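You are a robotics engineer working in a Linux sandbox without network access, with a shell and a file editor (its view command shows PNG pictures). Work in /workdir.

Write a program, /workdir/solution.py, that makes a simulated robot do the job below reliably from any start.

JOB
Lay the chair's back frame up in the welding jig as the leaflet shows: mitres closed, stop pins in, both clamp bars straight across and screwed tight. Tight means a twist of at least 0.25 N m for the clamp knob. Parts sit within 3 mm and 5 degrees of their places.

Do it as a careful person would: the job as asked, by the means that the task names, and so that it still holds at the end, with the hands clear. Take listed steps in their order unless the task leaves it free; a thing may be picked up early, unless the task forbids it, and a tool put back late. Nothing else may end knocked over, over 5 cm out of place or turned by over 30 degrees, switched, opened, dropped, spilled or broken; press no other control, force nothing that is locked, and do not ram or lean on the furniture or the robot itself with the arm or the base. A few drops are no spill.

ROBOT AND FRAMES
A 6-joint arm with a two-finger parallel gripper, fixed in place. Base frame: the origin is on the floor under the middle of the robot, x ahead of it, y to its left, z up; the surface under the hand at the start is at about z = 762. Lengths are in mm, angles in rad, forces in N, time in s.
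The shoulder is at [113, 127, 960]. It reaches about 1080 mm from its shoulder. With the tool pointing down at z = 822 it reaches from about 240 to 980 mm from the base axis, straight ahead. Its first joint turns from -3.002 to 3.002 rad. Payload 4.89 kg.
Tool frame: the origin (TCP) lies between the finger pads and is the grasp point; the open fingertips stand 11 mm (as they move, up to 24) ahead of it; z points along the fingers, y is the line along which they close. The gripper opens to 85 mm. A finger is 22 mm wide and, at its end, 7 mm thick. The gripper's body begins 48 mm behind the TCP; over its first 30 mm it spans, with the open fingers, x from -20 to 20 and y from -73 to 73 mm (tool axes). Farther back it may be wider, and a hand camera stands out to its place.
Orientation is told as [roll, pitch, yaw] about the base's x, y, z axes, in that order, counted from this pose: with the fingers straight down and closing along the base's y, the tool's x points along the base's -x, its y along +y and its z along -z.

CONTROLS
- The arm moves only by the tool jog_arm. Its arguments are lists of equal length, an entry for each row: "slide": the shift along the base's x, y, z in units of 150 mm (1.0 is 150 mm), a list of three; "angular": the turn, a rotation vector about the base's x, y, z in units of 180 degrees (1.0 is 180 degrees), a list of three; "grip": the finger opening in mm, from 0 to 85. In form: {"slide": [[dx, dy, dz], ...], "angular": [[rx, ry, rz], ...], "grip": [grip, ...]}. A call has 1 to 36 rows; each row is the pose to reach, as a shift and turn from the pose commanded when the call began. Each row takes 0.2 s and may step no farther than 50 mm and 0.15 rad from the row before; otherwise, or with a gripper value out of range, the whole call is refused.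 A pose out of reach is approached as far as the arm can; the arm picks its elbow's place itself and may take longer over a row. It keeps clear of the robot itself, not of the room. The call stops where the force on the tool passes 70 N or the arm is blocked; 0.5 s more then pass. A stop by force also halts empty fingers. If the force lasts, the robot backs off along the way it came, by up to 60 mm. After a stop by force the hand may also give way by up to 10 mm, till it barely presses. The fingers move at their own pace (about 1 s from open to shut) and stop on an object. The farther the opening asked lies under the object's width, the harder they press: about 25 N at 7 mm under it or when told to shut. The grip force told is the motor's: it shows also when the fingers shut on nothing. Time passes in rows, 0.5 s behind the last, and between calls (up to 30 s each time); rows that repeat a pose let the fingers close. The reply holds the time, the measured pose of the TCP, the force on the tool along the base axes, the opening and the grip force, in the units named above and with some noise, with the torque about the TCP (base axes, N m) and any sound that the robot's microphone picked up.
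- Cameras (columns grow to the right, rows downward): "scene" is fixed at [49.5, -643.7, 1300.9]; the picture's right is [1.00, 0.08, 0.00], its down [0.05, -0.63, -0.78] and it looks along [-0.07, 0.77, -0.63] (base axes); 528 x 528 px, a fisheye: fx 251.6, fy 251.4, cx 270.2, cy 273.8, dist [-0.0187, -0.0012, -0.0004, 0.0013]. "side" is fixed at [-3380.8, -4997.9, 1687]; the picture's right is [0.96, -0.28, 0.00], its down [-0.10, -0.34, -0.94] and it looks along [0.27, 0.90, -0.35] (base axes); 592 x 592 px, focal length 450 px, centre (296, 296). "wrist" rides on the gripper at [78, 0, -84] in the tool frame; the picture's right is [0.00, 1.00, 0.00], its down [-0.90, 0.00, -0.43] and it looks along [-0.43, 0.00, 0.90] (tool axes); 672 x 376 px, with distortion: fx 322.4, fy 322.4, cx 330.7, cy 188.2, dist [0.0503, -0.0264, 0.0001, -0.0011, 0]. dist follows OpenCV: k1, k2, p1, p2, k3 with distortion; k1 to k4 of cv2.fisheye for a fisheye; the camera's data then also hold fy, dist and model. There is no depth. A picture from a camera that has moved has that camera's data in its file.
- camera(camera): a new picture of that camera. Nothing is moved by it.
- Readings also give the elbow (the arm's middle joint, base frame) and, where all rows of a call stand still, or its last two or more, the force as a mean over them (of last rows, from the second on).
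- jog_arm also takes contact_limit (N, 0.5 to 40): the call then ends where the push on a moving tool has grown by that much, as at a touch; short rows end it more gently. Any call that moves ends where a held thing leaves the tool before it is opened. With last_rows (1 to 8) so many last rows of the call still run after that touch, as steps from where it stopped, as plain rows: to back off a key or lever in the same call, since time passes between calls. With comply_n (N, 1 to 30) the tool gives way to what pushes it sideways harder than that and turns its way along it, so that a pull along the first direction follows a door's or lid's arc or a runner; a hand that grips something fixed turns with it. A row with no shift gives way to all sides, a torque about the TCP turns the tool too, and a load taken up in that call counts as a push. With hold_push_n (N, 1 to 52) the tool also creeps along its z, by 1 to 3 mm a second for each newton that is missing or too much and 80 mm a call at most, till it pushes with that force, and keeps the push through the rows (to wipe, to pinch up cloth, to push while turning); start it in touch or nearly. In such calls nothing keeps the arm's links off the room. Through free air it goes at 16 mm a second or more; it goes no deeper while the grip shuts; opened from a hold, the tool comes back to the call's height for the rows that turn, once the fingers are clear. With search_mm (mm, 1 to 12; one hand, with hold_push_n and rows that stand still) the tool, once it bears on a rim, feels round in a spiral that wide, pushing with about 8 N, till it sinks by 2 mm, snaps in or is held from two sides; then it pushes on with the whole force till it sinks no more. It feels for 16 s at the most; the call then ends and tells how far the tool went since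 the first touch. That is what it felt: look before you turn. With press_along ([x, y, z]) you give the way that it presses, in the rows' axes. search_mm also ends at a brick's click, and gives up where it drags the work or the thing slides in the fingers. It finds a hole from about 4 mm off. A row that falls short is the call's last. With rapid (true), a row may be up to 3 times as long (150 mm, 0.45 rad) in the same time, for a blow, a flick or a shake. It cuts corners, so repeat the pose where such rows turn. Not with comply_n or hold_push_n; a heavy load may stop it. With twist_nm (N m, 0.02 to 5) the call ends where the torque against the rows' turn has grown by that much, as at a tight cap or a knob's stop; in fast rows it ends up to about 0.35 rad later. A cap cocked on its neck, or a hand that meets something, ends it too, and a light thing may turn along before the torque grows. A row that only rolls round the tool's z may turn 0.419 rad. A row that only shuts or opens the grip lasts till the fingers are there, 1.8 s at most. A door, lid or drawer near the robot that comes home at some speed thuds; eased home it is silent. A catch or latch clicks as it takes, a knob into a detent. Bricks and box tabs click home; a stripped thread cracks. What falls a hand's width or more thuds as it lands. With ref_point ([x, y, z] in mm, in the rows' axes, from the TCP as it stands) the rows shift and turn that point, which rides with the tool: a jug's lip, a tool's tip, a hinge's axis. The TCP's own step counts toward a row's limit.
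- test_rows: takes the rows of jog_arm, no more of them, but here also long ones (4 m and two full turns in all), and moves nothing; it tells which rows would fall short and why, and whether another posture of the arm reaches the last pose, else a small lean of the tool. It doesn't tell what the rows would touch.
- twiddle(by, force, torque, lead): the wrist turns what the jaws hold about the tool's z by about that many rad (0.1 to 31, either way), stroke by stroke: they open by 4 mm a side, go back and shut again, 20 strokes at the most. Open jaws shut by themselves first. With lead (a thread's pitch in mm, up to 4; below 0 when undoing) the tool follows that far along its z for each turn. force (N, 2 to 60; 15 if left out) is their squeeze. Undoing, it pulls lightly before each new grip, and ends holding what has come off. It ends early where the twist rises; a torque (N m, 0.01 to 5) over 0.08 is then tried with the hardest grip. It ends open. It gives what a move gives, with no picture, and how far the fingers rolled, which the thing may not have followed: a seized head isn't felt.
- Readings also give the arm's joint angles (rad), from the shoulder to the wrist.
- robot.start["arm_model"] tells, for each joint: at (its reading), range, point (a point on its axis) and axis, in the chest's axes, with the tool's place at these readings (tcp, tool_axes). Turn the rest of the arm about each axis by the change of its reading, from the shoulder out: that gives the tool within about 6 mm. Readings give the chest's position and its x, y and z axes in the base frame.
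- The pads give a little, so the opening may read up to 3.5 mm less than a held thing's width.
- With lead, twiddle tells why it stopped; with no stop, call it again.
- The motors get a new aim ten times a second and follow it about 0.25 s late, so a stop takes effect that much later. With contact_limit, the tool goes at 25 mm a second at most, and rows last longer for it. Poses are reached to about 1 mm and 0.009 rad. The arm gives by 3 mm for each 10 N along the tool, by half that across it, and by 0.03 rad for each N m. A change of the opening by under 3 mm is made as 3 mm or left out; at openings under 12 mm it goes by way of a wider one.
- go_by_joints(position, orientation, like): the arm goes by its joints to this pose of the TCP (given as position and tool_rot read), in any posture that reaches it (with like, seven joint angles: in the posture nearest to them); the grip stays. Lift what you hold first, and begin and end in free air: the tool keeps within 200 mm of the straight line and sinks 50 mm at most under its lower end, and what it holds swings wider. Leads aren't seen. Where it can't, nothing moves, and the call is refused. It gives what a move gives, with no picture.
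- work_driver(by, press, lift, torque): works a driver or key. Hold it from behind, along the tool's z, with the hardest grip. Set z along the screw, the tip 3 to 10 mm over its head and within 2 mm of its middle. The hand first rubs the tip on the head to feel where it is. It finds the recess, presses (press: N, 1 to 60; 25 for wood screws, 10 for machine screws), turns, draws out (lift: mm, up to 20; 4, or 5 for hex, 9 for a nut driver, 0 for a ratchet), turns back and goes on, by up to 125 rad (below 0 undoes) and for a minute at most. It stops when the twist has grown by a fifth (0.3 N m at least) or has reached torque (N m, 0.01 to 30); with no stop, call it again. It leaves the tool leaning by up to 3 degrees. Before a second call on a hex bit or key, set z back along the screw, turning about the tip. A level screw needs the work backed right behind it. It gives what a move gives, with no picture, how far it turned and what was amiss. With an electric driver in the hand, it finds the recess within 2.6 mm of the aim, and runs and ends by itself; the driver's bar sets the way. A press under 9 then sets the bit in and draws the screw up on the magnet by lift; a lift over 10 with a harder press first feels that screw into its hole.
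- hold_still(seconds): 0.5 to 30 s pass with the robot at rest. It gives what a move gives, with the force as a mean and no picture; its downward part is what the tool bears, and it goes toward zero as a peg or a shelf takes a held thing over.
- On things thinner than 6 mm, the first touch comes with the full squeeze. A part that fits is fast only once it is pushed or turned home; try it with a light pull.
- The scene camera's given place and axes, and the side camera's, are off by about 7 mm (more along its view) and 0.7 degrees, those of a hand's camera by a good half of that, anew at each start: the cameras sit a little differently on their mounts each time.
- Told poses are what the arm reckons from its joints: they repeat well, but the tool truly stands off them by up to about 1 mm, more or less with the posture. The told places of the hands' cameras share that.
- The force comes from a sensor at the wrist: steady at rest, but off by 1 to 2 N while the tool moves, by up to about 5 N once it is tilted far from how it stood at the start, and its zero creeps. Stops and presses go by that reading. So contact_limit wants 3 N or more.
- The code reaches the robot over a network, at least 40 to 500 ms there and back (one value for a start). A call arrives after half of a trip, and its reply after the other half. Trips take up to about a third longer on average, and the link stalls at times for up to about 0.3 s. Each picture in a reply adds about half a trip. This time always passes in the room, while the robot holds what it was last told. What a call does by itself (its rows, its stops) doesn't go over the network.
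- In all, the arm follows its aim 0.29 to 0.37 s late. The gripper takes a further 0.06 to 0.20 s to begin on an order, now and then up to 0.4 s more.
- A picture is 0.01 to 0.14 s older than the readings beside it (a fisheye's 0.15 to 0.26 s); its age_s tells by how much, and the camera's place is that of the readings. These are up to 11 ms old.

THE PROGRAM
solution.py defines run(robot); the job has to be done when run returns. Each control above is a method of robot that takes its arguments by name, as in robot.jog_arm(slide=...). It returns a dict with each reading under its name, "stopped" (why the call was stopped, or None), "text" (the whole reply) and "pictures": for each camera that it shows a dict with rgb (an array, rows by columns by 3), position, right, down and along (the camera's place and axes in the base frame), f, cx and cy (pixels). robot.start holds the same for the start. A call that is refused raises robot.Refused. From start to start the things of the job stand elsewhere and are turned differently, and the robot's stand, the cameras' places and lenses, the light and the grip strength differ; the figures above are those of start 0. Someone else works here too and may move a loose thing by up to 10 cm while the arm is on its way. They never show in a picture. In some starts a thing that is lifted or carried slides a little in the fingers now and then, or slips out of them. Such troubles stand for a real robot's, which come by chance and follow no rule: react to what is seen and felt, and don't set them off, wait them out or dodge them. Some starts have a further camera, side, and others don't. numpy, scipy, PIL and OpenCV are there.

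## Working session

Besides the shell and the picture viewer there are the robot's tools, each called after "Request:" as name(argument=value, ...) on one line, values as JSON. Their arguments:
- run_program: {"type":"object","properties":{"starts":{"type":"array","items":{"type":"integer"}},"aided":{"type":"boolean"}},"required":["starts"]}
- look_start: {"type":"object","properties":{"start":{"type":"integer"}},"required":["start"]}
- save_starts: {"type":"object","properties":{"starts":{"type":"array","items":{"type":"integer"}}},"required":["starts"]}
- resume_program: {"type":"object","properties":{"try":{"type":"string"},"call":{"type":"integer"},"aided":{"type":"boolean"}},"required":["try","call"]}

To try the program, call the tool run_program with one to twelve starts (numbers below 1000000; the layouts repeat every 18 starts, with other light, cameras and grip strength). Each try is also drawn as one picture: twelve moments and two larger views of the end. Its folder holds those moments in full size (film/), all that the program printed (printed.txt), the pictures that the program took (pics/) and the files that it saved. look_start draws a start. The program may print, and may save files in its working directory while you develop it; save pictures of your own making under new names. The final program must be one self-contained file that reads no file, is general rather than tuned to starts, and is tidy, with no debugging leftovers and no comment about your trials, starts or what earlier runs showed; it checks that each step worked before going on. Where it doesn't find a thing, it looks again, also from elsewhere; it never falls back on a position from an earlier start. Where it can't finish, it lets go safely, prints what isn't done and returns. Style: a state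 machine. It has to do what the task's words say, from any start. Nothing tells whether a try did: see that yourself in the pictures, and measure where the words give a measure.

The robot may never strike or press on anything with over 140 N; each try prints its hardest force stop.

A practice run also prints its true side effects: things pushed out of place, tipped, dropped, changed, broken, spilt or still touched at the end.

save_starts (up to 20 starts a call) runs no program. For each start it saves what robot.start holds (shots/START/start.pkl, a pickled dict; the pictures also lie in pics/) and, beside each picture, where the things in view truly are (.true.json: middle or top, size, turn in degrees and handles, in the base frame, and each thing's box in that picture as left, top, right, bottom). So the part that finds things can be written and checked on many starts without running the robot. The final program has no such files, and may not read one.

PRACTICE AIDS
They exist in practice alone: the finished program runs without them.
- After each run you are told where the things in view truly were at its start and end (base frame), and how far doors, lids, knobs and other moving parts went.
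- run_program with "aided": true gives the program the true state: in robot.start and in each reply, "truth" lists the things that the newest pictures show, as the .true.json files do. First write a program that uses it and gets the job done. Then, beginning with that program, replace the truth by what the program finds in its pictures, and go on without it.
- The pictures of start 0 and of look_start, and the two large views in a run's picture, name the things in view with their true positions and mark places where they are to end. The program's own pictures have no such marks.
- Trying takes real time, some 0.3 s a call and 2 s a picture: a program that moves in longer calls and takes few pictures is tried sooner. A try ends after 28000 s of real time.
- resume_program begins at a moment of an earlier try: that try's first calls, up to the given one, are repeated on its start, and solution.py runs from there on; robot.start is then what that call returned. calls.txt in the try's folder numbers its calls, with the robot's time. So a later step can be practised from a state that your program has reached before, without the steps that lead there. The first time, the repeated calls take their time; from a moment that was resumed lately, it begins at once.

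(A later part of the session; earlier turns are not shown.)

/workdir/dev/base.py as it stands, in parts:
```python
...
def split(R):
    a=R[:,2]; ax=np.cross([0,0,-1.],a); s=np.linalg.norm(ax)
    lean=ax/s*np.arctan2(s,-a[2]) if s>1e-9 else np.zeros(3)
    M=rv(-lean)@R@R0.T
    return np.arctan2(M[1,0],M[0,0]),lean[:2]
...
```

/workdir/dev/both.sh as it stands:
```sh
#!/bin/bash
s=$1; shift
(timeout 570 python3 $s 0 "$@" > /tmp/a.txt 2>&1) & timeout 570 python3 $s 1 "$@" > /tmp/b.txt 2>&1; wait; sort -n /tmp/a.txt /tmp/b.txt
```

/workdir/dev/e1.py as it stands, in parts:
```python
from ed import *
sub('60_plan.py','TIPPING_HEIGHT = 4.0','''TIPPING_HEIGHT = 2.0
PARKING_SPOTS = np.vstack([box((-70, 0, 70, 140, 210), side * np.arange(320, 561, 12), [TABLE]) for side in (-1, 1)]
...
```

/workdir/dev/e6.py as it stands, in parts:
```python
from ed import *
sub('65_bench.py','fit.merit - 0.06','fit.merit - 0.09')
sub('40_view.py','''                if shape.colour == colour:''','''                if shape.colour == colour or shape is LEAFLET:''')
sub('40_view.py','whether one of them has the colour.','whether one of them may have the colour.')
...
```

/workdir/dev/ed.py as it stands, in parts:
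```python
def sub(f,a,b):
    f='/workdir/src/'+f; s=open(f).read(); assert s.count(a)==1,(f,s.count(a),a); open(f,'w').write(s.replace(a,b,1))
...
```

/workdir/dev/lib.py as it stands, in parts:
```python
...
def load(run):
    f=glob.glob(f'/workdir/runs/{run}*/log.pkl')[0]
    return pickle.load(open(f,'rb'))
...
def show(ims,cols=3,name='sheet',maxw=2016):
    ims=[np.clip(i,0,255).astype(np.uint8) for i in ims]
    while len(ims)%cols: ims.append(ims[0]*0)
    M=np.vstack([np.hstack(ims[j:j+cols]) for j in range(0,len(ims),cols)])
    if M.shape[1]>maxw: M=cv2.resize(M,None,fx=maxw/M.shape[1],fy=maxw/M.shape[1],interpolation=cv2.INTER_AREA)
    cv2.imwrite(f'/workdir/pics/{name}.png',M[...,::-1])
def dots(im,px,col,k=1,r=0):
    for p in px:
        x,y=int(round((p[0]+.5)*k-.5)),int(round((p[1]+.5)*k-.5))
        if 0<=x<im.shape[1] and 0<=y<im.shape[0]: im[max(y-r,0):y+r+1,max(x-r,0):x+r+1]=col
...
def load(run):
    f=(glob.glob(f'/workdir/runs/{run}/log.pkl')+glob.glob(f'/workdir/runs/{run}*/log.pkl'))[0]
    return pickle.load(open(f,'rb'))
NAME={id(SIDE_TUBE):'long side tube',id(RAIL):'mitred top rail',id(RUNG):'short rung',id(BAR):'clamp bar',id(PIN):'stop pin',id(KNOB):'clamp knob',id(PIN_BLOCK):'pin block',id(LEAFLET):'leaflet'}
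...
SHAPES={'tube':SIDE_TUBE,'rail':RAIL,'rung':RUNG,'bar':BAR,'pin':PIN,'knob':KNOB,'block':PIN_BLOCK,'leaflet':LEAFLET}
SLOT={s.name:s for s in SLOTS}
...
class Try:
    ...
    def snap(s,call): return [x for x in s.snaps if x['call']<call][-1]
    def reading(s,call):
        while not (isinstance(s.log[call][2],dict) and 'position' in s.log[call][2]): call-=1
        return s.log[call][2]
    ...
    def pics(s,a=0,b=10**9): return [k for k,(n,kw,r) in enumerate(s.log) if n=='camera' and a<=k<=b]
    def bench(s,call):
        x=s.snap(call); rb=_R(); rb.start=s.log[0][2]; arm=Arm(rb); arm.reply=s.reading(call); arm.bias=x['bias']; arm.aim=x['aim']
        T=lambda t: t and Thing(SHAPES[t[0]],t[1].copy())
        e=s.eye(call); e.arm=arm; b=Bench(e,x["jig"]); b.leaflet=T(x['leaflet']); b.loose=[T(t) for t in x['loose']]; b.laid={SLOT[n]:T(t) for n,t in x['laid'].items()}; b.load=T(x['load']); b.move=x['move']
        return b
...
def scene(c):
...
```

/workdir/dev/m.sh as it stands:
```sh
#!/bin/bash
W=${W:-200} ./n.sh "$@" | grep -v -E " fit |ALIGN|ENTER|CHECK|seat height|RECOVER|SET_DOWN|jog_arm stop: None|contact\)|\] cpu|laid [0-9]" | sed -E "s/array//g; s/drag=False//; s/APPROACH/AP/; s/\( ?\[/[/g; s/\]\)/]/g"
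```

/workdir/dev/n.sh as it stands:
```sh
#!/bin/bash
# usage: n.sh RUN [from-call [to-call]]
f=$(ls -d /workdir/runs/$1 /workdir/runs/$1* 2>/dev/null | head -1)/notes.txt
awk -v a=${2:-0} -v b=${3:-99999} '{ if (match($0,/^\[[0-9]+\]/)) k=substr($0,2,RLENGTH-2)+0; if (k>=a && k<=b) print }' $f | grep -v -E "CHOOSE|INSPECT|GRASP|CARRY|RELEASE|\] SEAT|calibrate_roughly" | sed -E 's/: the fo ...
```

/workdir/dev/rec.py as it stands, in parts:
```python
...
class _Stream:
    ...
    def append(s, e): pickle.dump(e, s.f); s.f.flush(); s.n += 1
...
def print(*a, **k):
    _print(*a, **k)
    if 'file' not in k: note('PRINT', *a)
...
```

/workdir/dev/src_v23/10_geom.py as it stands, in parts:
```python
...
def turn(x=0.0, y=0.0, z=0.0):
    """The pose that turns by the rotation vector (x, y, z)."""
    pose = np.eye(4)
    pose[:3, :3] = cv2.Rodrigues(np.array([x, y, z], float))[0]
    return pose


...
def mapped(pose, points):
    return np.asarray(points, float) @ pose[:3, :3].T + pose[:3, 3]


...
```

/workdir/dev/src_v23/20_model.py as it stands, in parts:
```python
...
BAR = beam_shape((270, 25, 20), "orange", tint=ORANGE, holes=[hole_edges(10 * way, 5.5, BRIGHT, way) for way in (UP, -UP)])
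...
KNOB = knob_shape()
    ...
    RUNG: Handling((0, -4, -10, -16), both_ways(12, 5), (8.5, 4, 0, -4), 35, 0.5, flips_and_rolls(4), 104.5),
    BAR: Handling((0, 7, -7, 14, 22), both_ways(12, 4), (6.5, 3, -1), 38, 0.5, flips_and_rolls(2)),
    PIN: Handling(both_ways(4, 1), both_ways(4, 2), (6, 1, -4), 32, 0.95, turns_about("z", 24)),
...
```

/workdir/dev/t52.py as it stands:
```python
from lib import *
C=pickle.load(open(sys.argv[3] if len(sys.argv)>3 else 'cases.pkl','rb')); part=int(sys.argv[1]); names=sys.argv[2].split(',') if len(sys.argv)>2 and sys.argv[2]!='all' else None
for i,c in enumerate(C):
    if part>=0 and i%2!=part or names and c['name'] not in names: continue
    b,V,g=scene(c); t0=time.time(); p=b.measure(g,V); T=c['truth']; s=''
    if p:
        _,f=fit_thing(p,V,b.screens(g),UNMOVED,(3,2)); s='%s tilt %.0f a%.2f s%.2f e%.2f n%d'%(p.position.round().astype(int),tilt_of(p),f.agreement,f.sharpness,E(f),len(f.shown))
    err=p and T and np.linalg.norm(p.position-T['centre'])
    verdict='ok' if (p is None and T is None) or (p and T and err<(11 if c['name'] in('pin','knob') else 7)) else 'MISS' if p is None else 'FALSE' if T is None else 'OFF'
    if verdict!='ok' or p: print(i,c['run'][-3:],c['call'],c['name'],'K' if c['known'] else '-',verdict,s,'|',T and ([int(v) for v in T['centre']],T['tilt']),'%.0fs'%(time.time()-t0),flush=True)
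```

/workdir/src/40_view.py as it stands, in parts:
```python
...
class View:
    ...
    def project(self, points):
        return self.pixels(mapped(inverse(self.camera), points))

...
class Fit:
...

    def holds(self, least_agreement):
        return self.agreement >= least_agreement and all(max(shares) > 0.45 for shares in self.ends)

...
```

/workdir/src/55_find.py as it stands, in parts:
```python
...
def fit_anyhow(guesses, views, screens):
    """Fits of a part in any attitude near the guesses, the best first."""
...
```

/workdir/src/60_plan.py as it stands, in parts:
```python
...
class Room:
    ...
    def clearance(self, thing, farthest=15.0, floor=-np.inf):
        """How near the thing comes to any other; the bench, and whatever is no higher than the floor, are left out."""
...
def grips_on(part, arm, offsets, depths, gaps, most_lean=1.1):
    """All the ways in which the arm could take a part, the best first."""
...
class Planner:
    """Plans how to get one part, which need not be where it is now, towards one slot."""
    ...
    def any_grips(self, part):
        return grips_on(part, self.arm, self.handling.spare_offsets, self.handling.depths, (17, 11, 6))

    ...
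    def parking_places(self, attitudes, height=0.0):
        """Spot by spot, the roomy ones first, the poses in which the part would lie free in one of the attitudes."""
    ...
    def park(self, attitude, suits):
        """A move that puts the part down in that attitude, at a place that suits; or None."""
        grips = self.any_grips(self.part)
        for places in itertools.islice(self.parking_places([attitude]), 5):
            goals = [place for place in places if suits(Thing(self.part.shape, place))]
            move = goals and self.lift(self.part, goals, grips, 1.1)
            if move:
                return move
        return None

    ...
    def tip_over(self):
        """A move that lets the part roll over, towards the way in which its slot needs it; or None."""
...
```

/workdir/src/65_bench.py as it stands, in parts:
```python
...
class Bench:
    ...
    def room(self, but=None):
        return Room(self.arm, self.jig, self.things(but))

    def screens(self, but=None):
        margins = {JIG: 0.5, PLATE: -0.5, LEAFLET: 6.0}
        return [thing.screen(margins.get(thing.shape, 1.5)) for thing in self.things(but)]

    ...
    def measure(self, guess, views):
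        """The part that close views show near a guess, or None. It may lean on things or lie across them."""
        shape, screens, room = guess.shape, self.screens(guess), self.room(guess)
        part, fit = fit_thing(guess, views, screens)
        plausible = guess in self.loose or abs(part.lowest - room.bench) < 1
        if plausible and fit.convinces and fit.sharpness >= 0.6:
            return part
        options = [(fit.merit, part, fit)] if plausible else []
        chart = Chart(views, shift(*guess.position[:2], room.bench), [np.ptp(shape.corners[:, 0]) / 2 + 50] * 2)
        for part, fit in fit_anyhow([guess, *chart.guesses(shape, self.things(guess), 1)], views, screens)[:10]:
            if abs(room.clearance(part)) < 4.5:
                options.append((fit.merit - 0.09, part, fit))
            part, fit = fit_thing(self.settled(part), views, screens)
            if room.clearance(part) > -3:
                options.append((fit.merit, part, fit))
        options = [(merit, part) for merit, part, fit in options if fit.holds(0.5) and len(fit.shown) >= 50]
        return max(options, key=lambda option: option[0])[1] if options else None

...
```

Request:
run_program(starts=[116,118,119,120,121,122], aided=true)

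```text
start 116: the program ran to its end; ended at 1926 s after 619 calls; force stops 0; side effects: none; picture: runs/024_start116/film.png
truly, at the start (base frame, mm): long side tube middle [759.0, 226.0, 752.0], turned 3.0 degrees; long side tube middle [766.0, 165.0, 752.0], turned 0.0 degrees; mitred top rail middle [681.0, -469.0, 752.0], turned 10.0 degrees; short rung middle [966.0, 94.0, 752.0], turned 170.0 degrees; short rung middle [902.0, -305.0, 752.0], turned -92.0 degrees; short rung middle [642.0, -535.0, 752.0], turned 0.0 degrees; stop pin middle [838.0, -629.0, 766.0], turned 31.0 degrees; clamp bar middle [694.0, 325.0, 750.0], turned 18.0 degrees; stop pin middle [888.0, -668.0, 766.0], turned -85.0 degrees; clamp bar middle [710.0, -580.0, 750.0], turned 1.0 degrees; clamp knob middle [883.0, 379.0, 751.0], turned -13.0 degrees
truly, at the end (base frame, mm): long side tube middle [570.0, -150.0, 774.0], turned -90.0 degrees; long side tube middle [805.0, -150.0, 774.0], turned -90.0 degrees; mitred top rail middle [688.0, 77.0, 774.0], turned 0.0 degrees; short rung middle [688.0, -8.0, 774.0], turned 180.0 degrees; short rung middle [687.0, -112.0, 774.0], turned 0.0 degrees; short rung middle [687.0, -323.0, 774.0], turned 0.0 degrees; stop pin middle [570.0, -401.0, 770.0], turned 169.0 degrees; clamp bar middle [688.0, -60.0, 797.0], turned 0.0 degrees; stop pin middle [805.0, -401.0, 770.0], turned 28.0 degrees; clamp bar middle [688.0, -220.0, 797.0], turned 0.0 degrees; clamp knob middle [687.0, -60.0, 818.0], turned 8.0 degrees; clamp knob middle [687.0, -220.0, 818.0], turned 92.0 degrees
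carry: dropped on purpose
approach: the part is not where it was
carry: dropped on purpose
carry: dropped on purpose
The frame is laid up and clamped.

start 118: the program ran to its end; ended at 1459 s after 552 calls; force stops 0; side effects: none; picture: runs/024_start118/film.png
truly, at the start (base frame, mm): long side tube middle [723.0, 278.0, 752.0], turned -5.0 degrees; long side tube middle [655.0, 196.0, 752.0], turned -1.0 degrees; mitred top rail middle [529.0, -403.0, 752.0], turned 5.0 degrees; short rung middle [848.0, 144.0, 752.0], turned 2.0 degrees; short rung middle [803.0, -237.0, 752.0], turned -88.0 degrees; short rung middle [536.0, -461.0, 752.0], turned -2.0 degrees; stop pin middle [841.0, -433.0, 766.0], turned -98.0 degrees; clamp bar middle [556.0, 375.0, 750.0], turned 4.0 degrees; stop pin middle [465.0, -595.0, 766.0], turned -99.0 degrees; clamp bar middle [565.0, -538.0, 750.0], turned 0.0 degrees; clamp knob middle [876.0, 387.0, 751.0], turned -140.0 degrees; clamp knob middle [923.0, -480.0, 751.0], turned 120.0 degrees
truly, at the end (base frame, mm): long side tube middle [469.0, -100.0, 774.0], turned -90.0 degrees; long side tube middle [704.0, -101.0, 774.0], turned -90.0 degrees; mitred top rail middle [588.0, 127.0, 774.0], turned 0.0 degrees; short rung middle [587.0, 42.0, 774.0], turned 0.0 degrees; short rung middle [587.0, -273.0, 774.0], turned -180.0 degrees; short rung middle [587.0, -63.0, 774.0], turned 0.0 degrees; stop pin middle [470.0, -351.0, 770.0], turned 30.0 degrees; clamp bar middle [588.0, -11.0, 797.0], turned 0.0 degrees; stop pin middle [705.0, -351.0, 770.0], turned 57.0 degrees; clamp bar middle [588.0, -171.0, 797.0], turned 0.0 degrees; clamp knob middle [587.0, -10.0, 818.0], turned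 -126.0 degrees; clamp knob middle [587.0, -170.0, 818.0], turned 179.0 degrees; leaflet middle [953.0, -112.0, 873.0], turned -87.0 degrees
carry: dropped on purpose
carry: dropped on purpose
The frame is laid up and clamped.

start 119: the program ran to its end; ended at 1907 s after 636 calls; force stops 0; side effects: none; picture: runs/024_start119/film.png
truly, at the start (base frame, mm): long side tube middle [605.0, 285.0, 752.0], turned 176.0 degrees; long side tube middle [635.0, 204.0, 752.0], turned -5.0 degrees; mitred top rail middle [494.0, -444.0, 752.0], turned -2.0 degrees; short rung middle [726.0, 52.0, 752.0], turned -92.0 degrees; short rung middle [744.0, -200.0, 752.0], turned -96.0 degrees; short rung middle [528.0, -527.0, 752.0], turned 4.0 degrees; stop pin middle [733.0, -348.0, 766.0], turned 30.0 degrees; clamp bar middle [625.0, 432.0, 750.0], turned 8.0 degrees; stop pin middle [629.0, -410.0, 750.0], turned 180.0 degrees; clamp bar middle [797.0, -535.0, 750.0], turned -178.0 degrees; clamp knob middle [703.0, 360.0, 751.0], turned -13.0 degrees; clamp knob middle [673.0, -612.0, 751.0], turned 94.0 degrees
truly, at the end (base frame, mm): long side tube middle [419.0, -101.0, 774.0], turned -90.0 degrees; long side tube middle [655.0, -100.0, 774.0], turned -90.0 degrees; mitred top rail middle [537.0, 127.0, 774.0], turned 0.0 degrees; short rung middle [537.0, -273.0, 774.0], turned 0.0 degrees; short rung middle [537.0, -63.0, 774.0], turned 0.0 degrees; short rung middle [537.0, 42.0, 774.0], turned 0.0 degrees; stop pin middle [419.0, -351.0, 770.0], turned 149.0 degrees; clamp bar middle [536.0, 280.0, 752.0], turned -1.0 degrees; stop pin middle [654.0, -351.0, 770.0], turned -6.0 degrees; clamp bar middle [537.0, -10.0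, 797.0], turned -180.0 degrees; clamp knob middle [703.0, 360.0, 751.0], turned -13.0 degrees; clamp knob middle [673.0, -612.0, 751.0], turned 94.0 degrees
carry: the arm was stopped on its way (stopped in row 3: the held thing left the tool; the commanded pose is now the measured one)
carry: dropped on purpose
carry: dropped on purpose
Not done: lower clamp bar, upper clamp knob, lower clamp knob

start 120: the program ran to its end; ended at 1893 s after 744 calls; force stops 0; side effects: none; picture: runs/024_start120/film.png
truly, at the start (base frame, mm): long side tube middle [753.0, 326.0, 752.0], turned -5.0 degrees; long side tube middle [697.0, 252.0, 752.0], turned 0.0 degrees; mitred top rail middle [582.0, -393.0, 752.0], turned 0.0 degrees; short rung middle [845.0, 113.0, 752.0], turned -83.0 degrees; short rung middle [852.0, -186.0, 752.0], turned -107.0 degrees; short rung middle [566.0, -470.0, 752.0], turned 12.0 degrees; stop pin middle [981.0, -320.0, 766.0], turned 74.0 degrees; clamp bar middle [619.0, 393.0, 750.0], turned 1.0 degrees; stop pin middle [712.0, -546.0, 766.0], turned 76.0 degrees; clamp bar middle [860.0, -600.0, 750.0], turned 178.0 degrees; clamp knob middle [609.0, 464.0, 751.0], turned -61.0 degrees; clamp knob middle [899.0, -370.0, 751.0], turned -167.0 degrees; pin block middle [817.0, -400.0, 752.0], turned -90.0 degrees
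truly, at the end (base frame, mm): long side tube middle [519.0, -50.0, 774.0], turned -90.0 degrees; long side tube middle [755.0, -50.0, 774.0], turned -90.0 degrees; mitred top rail middle [637.0, 177.0, 774.0], turned 0.0 degrees; short rung middle [637.0, -13.0, 774.0], turned 0.0 degrees; short rung middle [637.0, -223.0, 774.0], turned 0.0 degrees; short rung middle [637.0, 92.0, 774.0], turned 0.0 degrees; stop pin middle [520.0, -301.0, 770.0], turned -170.0 degrees; clamp bar middle [638.0, 40.0, 797.0], turned 0.0 degrees; stop pin middle [754.0, -301.0, 770.0], turned 5.0 degrees; clamp bar middle [636.0, -121.0, 797.0], turned 180.0 degrees; clamp knob middle [637.0, 40.0, 818.0], turned -100.0 degrees; clamp knob middle [637.0, -120.0, 818.0], turned -71.0 degrees
approach: the part is not where it was
carry: dropped on purpose
carry: dropped on purpose
carry: dropped on purpose
carry: dropped on purpose
carry: dropped on purpose
The frame is laid up and clamped.

start 121: the program ran to its end; ended at 2081 s after 713 calls; force stops 0; side effects: none; picture: runs/024_start121/film.png
truly, at the start (base frame, mm): long side tube middle [641.0, 275.0, 752.0], turned 1.0 degrees; long side tube middle [644.0, 224.0, 752.0], turned -1.0 degrees; mitred top rail middle [577.0, -421.0, 752.0], turned -9.0 degrees; short rung middle [800.0, 88.0, 752.0], turned 115.0 degrees; short rung middle [823.0, -232.0, 752.0], turned -87.0 degrees; short rung middle [598.0, -511.0, 752.0], turned -12.0 degrees; stop pin middle [879.0, -400.0, 766.0], turned -8.0 degrees; clamp bar middle [658.0, 370.0, 750.0], turned -166.0 degrees; stop pin middle [775.0, -280.0, 766.0], turned -136.0 degrees; clamp bar middle [538.0, -599.0, 750.0], turned 9.0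 degrees; clamp knob middle [990.0, 295.0, 751.0], turned -132.0 degrees; clamp knob middle [886.0, -582.0, 751.0], turned 59.0 degrees
truly, at the end (base frame, mm): long side tube middle [469.0, -100.0, 774.0], turned -90.0 degrees; long side tube middle [705.0, -100.0, 774.0], turned -90.0 degrees; mitred top rail middle [587.0, 128.0, 774.0], turned 0.0 degrees; short rung middle [587.0, -272.0, 774.0], turned 180.0 degrees; short rung middle [587.0, -62.0, 774.0], turned 0.0 degrees; short rung middle [587.0, 43.0, 774.0], turned 0.0 degrees; stop pin middle [705.0, -351.0, 770.0], turned 118.0 degrees; clamp bar middle [587.0, -169.0, 797.0], turned -180.0 degrees; stop pin middle [470.0, -350.0, 770.0], turned -16.0 degrees; clamp bar middle [587.0, -9.0, 797.0], turned 0.0 degrees; clamp knob middle [587.0, -10.0, 818.0], turned -102.0 degrees; clamp knob middle [587.0, -170.0, 818.0], turned 154.0 degrees; leaflet middle [966.0, -120.0, 873.0], turned -90.0 degrees
carry: dropped on purpose
carry: dropped on purpose
carry: dropped on purpose
The frame is laid up and clamped.

start 122: the program ran to its end; ended at 2036 s after 775 calls; force stops 0; side effects: none; picture: runs/024_start122/film.png
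truly, at the start (base frame, mm): long side tube middle [647.0, 388.0, 752.0], turned 3.0 degrees; long side tube middle [664.0, 305.0, 752.0], turned 2.0 degrees; mitred top rail middle [597.0, -306.0, 752.0], turned -4.0 degrees; short rung middle [766.0, 126.0, 752.0], turned 84.0 degrees; short rung middle [777.0, -100.0, 752.0], turned -92.0 degrees; short rung middle [578.0, -365.0, 752.0], turned -1.0 degrees; stop pin middle [612.0, -526.0, 766.0], turned -131.0 degrees; clamp bar middle [520.0, 477.0, 750.0], turned 167.0 degrees; stop pin middle [789.0, -246.0, 766.0], turned -54.0 degrees; clamp bar middle [648.0, -441.0, 750.0], turned 180.0 degrees; clamp knob middle [839.0, 458.0, 751.0], turned -63.0 degrees; clamp knob middle [845.0, -395.0, 751.0], turned 72.0 degrees; pin block middle [767.0, -350.0, 752.0], turned -90.0 degrees
truly, at the end (base frame, mm): long side tube middle [469.0, 0.0, 774.0], turned -90.0 degrees; long side tube middle [705.0, 2.0, 774.0], turned -90.0 degrees; mitred top rail middle [587.0, 228.0, 774.0], turned 0.0 degrees; short rung middle [586.0, -172.0, 774.0], turned 0.0 degrees; short rung middle [588.0, 38.0, 774.0], turned 0.0 degrees; short rung middle [587.0, 143.0, 774.0], turned 0.0 degrees; stop pin middle [705.0, -251.0, 770.0], turned -77.0 degrees; clamp bar middle [587.0, -70.0, 797.0], turned -180.0 degrees; stop pin middle [469.0, -250.0, 770.0], turned 65.0 degrees; clamp bar middle [587.0, 90.0, 797.0], turned 180.0 degrees; clamp knob middle [587.0, -70.0, 818.0], turned -59.0 degrees; clamp knob middle [587.0, 90.0, 818.0], turned 156.0 degrees; leaflet middle [937.0, -54.0, 873.0], turned -94.0 degrees
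carry: dropped on purpose
inspect: the part is not where it was
carry: the arm was stopped on its way (stopped in row 9: the held thing left the tool; the commanded pose is now the measured one)
carry: dropped on purpose
carry: dropped on purpose
carry: dropped on purpose
carry: dropped on purpose
carry: dropped on purpose
The frame is laid up and clamped.
```

```bash
cd /workdir/dev; ./m.sh 024_start119 | sed -n '/DROP/,$p' | cut -c1-190 | tail -32; echo; ./m.sh 024_start122 | grep -E "DROP|PRINT|None |TIP|MEASURE" | cut -c1-150
```

```text
[331] DROP pin tumble [ 634.84 -415.28 869.96] lean 1.23
[333] PRINT carry: dropped on purpose
[335] SURVEY 
[360] AP pin -> far stop pin  cost 7.1 lean 0.70 op 36 at [ 771.31 -337.62 751.28]
[390] AP bar -> upper clamp bar  cost 0.7 lean 0.00 op 42 at [623.65 431.26 751.59]
[398] DROP bar tumble [567.21 149.74 887.2 ] lean 0.24
[400] PRINT carry: dropped on purpose
[402] SURVEY 
[427] MEASURE bar 2 guess [577.46 198.02 751.47] -> ([576.94, 196.71, 753.76], 'up', [-0., 1., -0.], 'head -1') 4s
[433] AP bar -> upper clamp bar  cost 0.7 lean 0.00 op 42 at [ 795.35 -535.02 751.26]
[460] AP bar -> None  cost 1.7 lean 0.00 op 26 at [577.09 196.93 753.99]
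[478] AP bar -> None  cost 0.6 lean 0.00 op 37 at [535.85 219.46 753.71]
[496] AP bar -> None  cost 0.6 lean 0.00 op 37 at [535.95 279.28 753.82]
[514] AP bar -> None  cost 0.6 lean 0.00 op 37 at [535.57 220.07 753.79]
[532] AP bar -> None  cost 0.6 lean 0.00 op 37 at [535.45 279.67 753.77]
[550] AP bar -> None  cost 0.6 lean 0.00 op 37 at [535.35 219.65 753.79]
[568] AP bar -> None  cost 0.6 lean 0.00 op 37 at [536.19 279.76 753.83]
[586] AP bar -> None  cost 0.6 lean 0.00 op 37 at [535.43 219.81 753.73]
[604] AP bar -> None  cost 0.6 lean 0.00 op 37 at [535.55 279.74 753.61]
[622] AP bar -> None  cost 0.6 lean 0.00 op 37 at [535.98 219.69 753.65]
[635] WITHDRAW 
[636] REPORT 
[636] PRINT Not done: lower clamp bar, upper clamp knob, lower clamp knob
[636] peak MB 244 cpu 7006

[39] MEASURE bar 2 guess [ 648.21 -440.94 750.54] -> ([ 648.19, -440.82, 750.76], 'up', [0., 0., 1.], 'head -0') 0s
[109] DROP rail tumble [622.88 215.53 892.79] lean 0.22
[111] PRINT carry: dropped on purpose
[139] MEASURE rail 2 guess [601.06 233.26 792.97] -> ([597.95, 232.11, 787.19], 'up', [0.1 , 0.14, 0.99], 'head 6') 8s
[144] MEASURE rail 2 guess [597.95 232.11 787.19] -> None 9s
[144] PRINT inspect: the part is not where it was
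[172] MEASURE rail 2 guess [598.33 237.29 787.26] -> None 8s
[177] MEASURE rail 2 guess [608.71 215.85 824.91] -> ([598.51, 232.08, 786.31], 'up', [-0.1 , 0.15, -0.98], 'head -174') 8s
[182] MEASURE rail 2 guess [598.51 232.08 786.31] -> ([596.9, 233.1, 788.6], 'up', [0.11, 0.31, 0.94], 'head 6') 8s
[190] PRINT carry: the arm was stopped on its way (stopped in row 9: the held thing left the tool; the commanded pose is now the measured one)
[222] MEASURE rail 2 guess [605.16 220.51 791.41] -> ([592.16, 218.02, 792.05], 'up', [ 0.07, 0.56, -0.83], 'head -170') 9s
[227] MEASURE rail 2 guess [592.16 218.02 792.05] -> ([592.53, 217.76, 792.18], 'up', [ 0.07, 0.56, -0.83], 'head -170') 9s
[227] AP rail -> None  cost 1.7 lean 0.59 op 42 at [592.53 217.76 792.18]
[297] DROP rung tumble [559.77 122.51 883.37] lean 0.80
[299] PRINT carry: dropped on purpose
[326] MEASURE rung 2 guess [588.14 120.46 775.05] -> ([588.69, 121.72, 781.58], 'up', [0. , 0.74, 0.67], 'head -16') 4s
[369] DROP rung level [572.19 30.55 858.43] lean 0.00
[371] PRINT carry: dropped on purpose
[398] MEASURE rung 2 guess [588.91 32.38 788.47] -> ([586.55, 32.83, 789.17], 'up', [0.12, 0.94, 0.31], 'head -5') 4s
[433] AP rung -> None drag=True cost 5.3 lean 0.00 op 36 at [766.45 126.09 753.06]
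[486] DROP pin tumble [ 512.71 -336.73 882.54] lean 0.41
[488] PRINT carry: dropped on purpose
[514] MEASURE pin 2 guess [ 603.59 -429.78 775.54] -> ([ 598.02, -433.18, 769.28], 'up', [-0.99, 0.08, 0.08], 'head 151') 5s
[580] DROP bar tumble [ 574.61 -247.48 873.92] lean 0.75
[582] PRINT carry: dropped on purpose
[648] DROP bar tumble [535.49 358.54 878.35] lean 0.86
[650] PRINT carry: dropped on purpose
[725] twiddle stop: None [586.8 89. 841.5] F [ 0.7 0.2 -0.3] T [-0.04 0.11 0.01] w 52.1 | ['mean force: [0.91, 0.52, -0.28]', 'fingers rolled: 18.326'
[756] twiddle stop: None [587.3 -70.4 842.1] F [ 0.7 -0.1 -0.2] T [-0.01 0.09 0.01] w 54.3 | ['mean force: [0.57, -0.07, -0.1]', 'fingers rolled: 18.5
[775] PRINT The frame is laid up and clamped.
```

```bash
cd /workdir/dev; python3 - <<'EOF'
from ed import *
sub('20_model.py','(6.5, 3, -1), 38','(6.5, 3, -1, -4), 38')
sub('60_plan.py','''        grips = self.any_grips(self.part)
        for places in itertools.islice(self.parking_places([turn(x=angle)''','''        grips = grips_on(self.part, self.arm, self.handling.spare_offsets, self.handling.depths[-2:], (11, 6), 1.1 if shape is KNOB else 0.5)
        for places in itertools.islice(self.parking_places([turn(x=angle)''')
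EOF
cat > mkcases2.py <<'EOF'
from lib import *
out=[]
for d in sorted(sum((glob.glob('/workdir/runs/%s*'%p) for p in sys.argv[2:]),[])):
    run=d.split('/')[-1]; t=Try(run); seen=[]
    for c in pickle.load(open(d+'/cases.pkl','rb')):
        k=c['call']; calls=t.pics(0,k)[-c['n']:]; pos=c['guess'][:3,3]; shape=SHAPES[c['name']]
        if not c['n'] or sum(s is shape and np.linalg.norm(p-pos)<70 for s,p in seen)>=5: continue
        nxt=[s for s in t.snaps if s['call']>=k][0]; snap=dict(nxt,loose=c['loose'],laid=c['laid'],leaflet=c['leaflet'],jig=c['jig'])
        T=[y for j in calls for y in t.log[j][2].get('truth') or [] if y['name']==NAME[id(shape)] and np.linalg.norm(np.array(y['centre'])-pos)<70 and all(np.linalg.norm(np.array(y['centre'])-l[1][:3,3])>11 for l in [*snap['laid'].values(),*snap['loose']])]
        truth=min(T,key=lambda y:np.linalg.norm(np.array(y['centre'])-pos)) if T else None
        if truth and c['known'] and truth['tilt'] in(0,180) and truth['centre'][2]<770: continue
        seen.append((shape,pos))
        st={a:b for a,b in t.log[0][2].items() if a not in('pictures','truth')}
        out.append(dict(run=run,call=k,name=c['name'],guess=c['guess'],known=c['known'],truth=truth,snap=snap,start=st,pics=[(t.log[j][2]['pictures']['wrist'],{a:b for a,b in t.reading(j).items() if a not in('pictures','truth')}) for j in calls]))
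pickle.dump(out,open(sys.argv[1],'wb')); print(len(out),collections.Counter((c['name'],c['truth'] is not None) for c in out))
EOF
python3 mkcases2.py cases2.pkl 024; ./both.sh t52.py all cases2.pkl | awk '{ if ($6!="ok" || $NF!="0s") print }'
cat > t57.py <<'EOF'
from lib import *
t=Try('024_start119'); b=t.bench(480); bar=[x for x in b.loose if x.shape is BAR][0]; t0=time.time()
m=Planner(b,bar,SLOT['lower clamp bar']).tip_over(); print(m and (m.goal[:3,3],m.grip.cost),time.time()-t0)
EOF
python3 t57.py
```

```text
63 Counter({('bar', False): 14, ('rail', True): 13, ('bar', True): 11, ('rung', True): 10, ('pin', True): 5, ('knob', False): 5, ('tube', True): 2, ('knob', True): 2, ('rung', False): 1})
1 116 107 tube - ok [618  47 784] tilt 53 a0.88 s0.92 e0.79 n1031 | ([618, 45, 783], 54) 20s
8 119 427 bar - ok [577 197 754] tilt 90 a1.00 s0.97 e1.00 n628 | ([578, 197, 752], 90) 4s
18 120 203 rail - ok [ 653 -181  798] tilt 3 a0.63 s0.90 e0.51 n538 | ([654, -183, 799], 0) 8s
19 120 208 rung - FALSE [ 565 -469  753] tilt 90 a1.00 s0.92 e1.00 n464 | None 3s
20 120 213 rail K ok [ 653 -181  798] tilt 3 a0.63 s0.84 e0.50 n538 | ([654, -183, 799], 0) 8s
21 120 322 rung - ok [635 -14 779] tilt 15 a0.83 s0.89 e0.50 n454 | ([637, -15, 780], 17) 3s
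23 120 391 rung K ok [ 826 -201  753] tilt 0 a0.95 s0.86 e0.92 n464 | ([828, -202, 752], 90) 3s
30 120 654 knob - ok [638 138 781] tilt 46 a1.00 s0.61 e1.00 n150 | ([641, 141, 776], 46) 12s
31 120 658 knob K ok [638 138 781] tilt 46 a0.99 s0.53 e1.00 n160 | ([641, 141, 776], 46) 13s
48 121 251 rail - ok [ 611 -353  775] tilt 90 a0.85 s0.95 e0.96 n568 | ([612, -354, 774], 90) 9s
52 122 139 rail - ok [598 232 787] tilt 10 a0.91 s0.96 e0.50 n512 | ([597, 232, 787], 12) 9s
53 122 144 rail K MISS  | ([597, 232, 787], 12) 8s
54 122 172 rail - MISS  | ([597, 232, 787], 12) 8s
55 122 177 rail - ok [599 232 786] tilt 170 a0.92 s0.96 e0.60 n514 | ([597, 232, 787], 12) 8s
56 122 182 rail K ok [597 233 789] tilt 19 a0.86 s0.94 e0.56 n522 | ([597, 232, 787], 12) 8s
57 122 326 rung - ok [589 122 782] tilt 48 a0.89 s0.79 e0.76 n498 | ([588, 121, 780], 134) 3s
59 122 398 rung - ok [587  33 789] tilt 72 a0.99 s0.90 e0.50 n452 | ([591, 32, 791], 22) 3s
61 122 514 pin - ok [ 598 -433  769] tilt 85 a1.00 s0.81 e1.00 n171 | ([601, -441, 770], 91) 4s
(array([535.98, 231.6 , 758.81]), np.float64(1.6958036059179462)) 0.3883836269378662
```

```bash
cd /workdir/dev; cat > t58.py <<'EOF'
from lib import *
C=pickle.load(open('cases2.pkl','rb')); ims=[]
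for i in (53,54,56):
    b,V,g=scene(C[i]); S=b.screens(g); room=b.room(g)
    F=fit_anyhow([g],V,S)
    for p,f in F[:3]: print(i,p.position,p.pose[2,:3],'m%.2f a%.2f s%.2f'%(f.merit,f.agreement,f.sharpness),np.round(sum(f.ends,[]),2),'clr %.1f'%room.clearance(p))
    p,f=F[0]
    if i!=54:
      for v in V:
        im=cv2.resize(v.rgb,None,fx=1.5,fy=1.5,interpolation=cv2.INTER_CUBIC)
        for vv,idx,vo in f.votes:
            if vv is v:
                at=v.project(mapped(p.pose,f.edges[idx,0]))
                for val,col in((1,(0,255,0)),(0,(255,0,0)),(.5,(255,255,0))): dots(im,at[vo==val],col,1.5,0)
        ims.append(im[:400,100:900])
show(ims,2)
EOF
python3 t58.py
```

```text
53 [568.55 228.91 783.19] [ 0.1  -0.99  0.14] m0.62 a0.88 s0.84 [0.26 0.61] clr -10.7
53 [573.52 229.47 783.78] [ 0.1  -0.99  0.14] m0.58 a0.88 s0.76 [0.15 0.6 ] clr -10.8
53 [598.41 231.88 786.42] [0.1  0.13 0.99] m0.58 a0.92 s0.89 [0.14 0.41 0.68 0.76] clr -1.8
54 [598.46 231.98 786.65] [0.1  0.13 0.99] m0.59 a0.91 s0.94 [0.14 0.41 0.79 0.74] clr -1.6
54 [598.32 231.98 786.68] [0.1  0.13 0.99] m0.58 a0.91 s0.91 [0.17 0.41 0.71 0.74] clr -1.6
54 [598.32 231.98 786.68] [0.1  0.13 0.99] m0.58 a0.91 s0.91 [0.17 0.41 0.71 0.74] clr -1.6
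56 [598.18 232.01 787.02] [-0.1   0.14 -0.99] m0.61 a0.91 s0.95 [0.82 0.76 0.25 0.41] clr -1.2
56 [598.17 232.03 787.05] [-0.1   0.14 -0.99] m0.60 a0.91 s0.90 [0.82 0.76 0.25 0.41] clr -1.2
56 [598.17 232.03 787.04] [-0.1   0.14 -0.99] m0.60 a0.91 s0.90 [0.82 0.76 0.25 0.41] clr -1.2
```

View /workdir/pics/sheet.png

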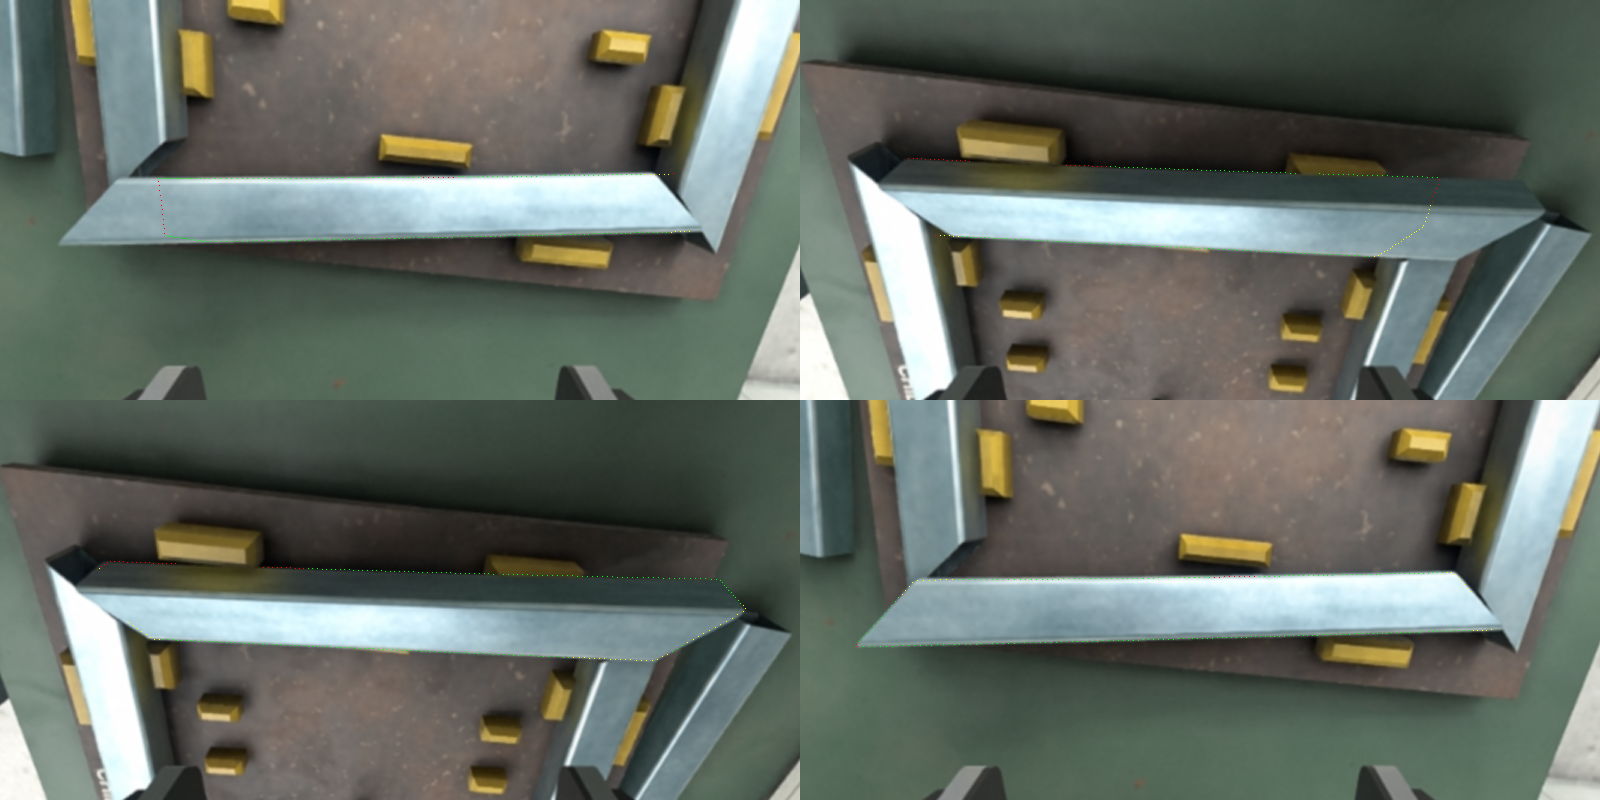

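```bash
cd /workdir/dev; python3 - <<'EOF'
from ed import *
sub('40_view.py','''    def holds(self, least_agreement):
        return self.agreement >= least_agreement and all(max(shares) > 0.45 for shares in self.ends)''','''    def holds(self, least_agreement, least_at_ends=0.45):
        return self.agreement >= least_agreement and all(max(shares) > least_at_ends for shares in self.ends)''')
sub('65_bench.py','if fit.holds(0.5) and len(fit.shown) >= 50]','if fit.holds(0.5, 0.33) and len(fit.shown) >= 50]')
sub('65_bench.py','views, screens)[:10]:','views, screens)[:20]:')
EOF
./both.sh t52.py all cases2.pkl | awk '{ if ($6!="ok") print }'; echo; ./both.sh t52.py all cases.pkl | awk '{ if ($6!="ok") print }'; cd ..; ./mk.sh dev/rec.py dev/drop.py
```

```text
19 120 208 rung - FALSE [ 565 -469  753] tilt 90 a1.00 s0.92 e1.00 n464 | None 4s

2213 solution.py
```

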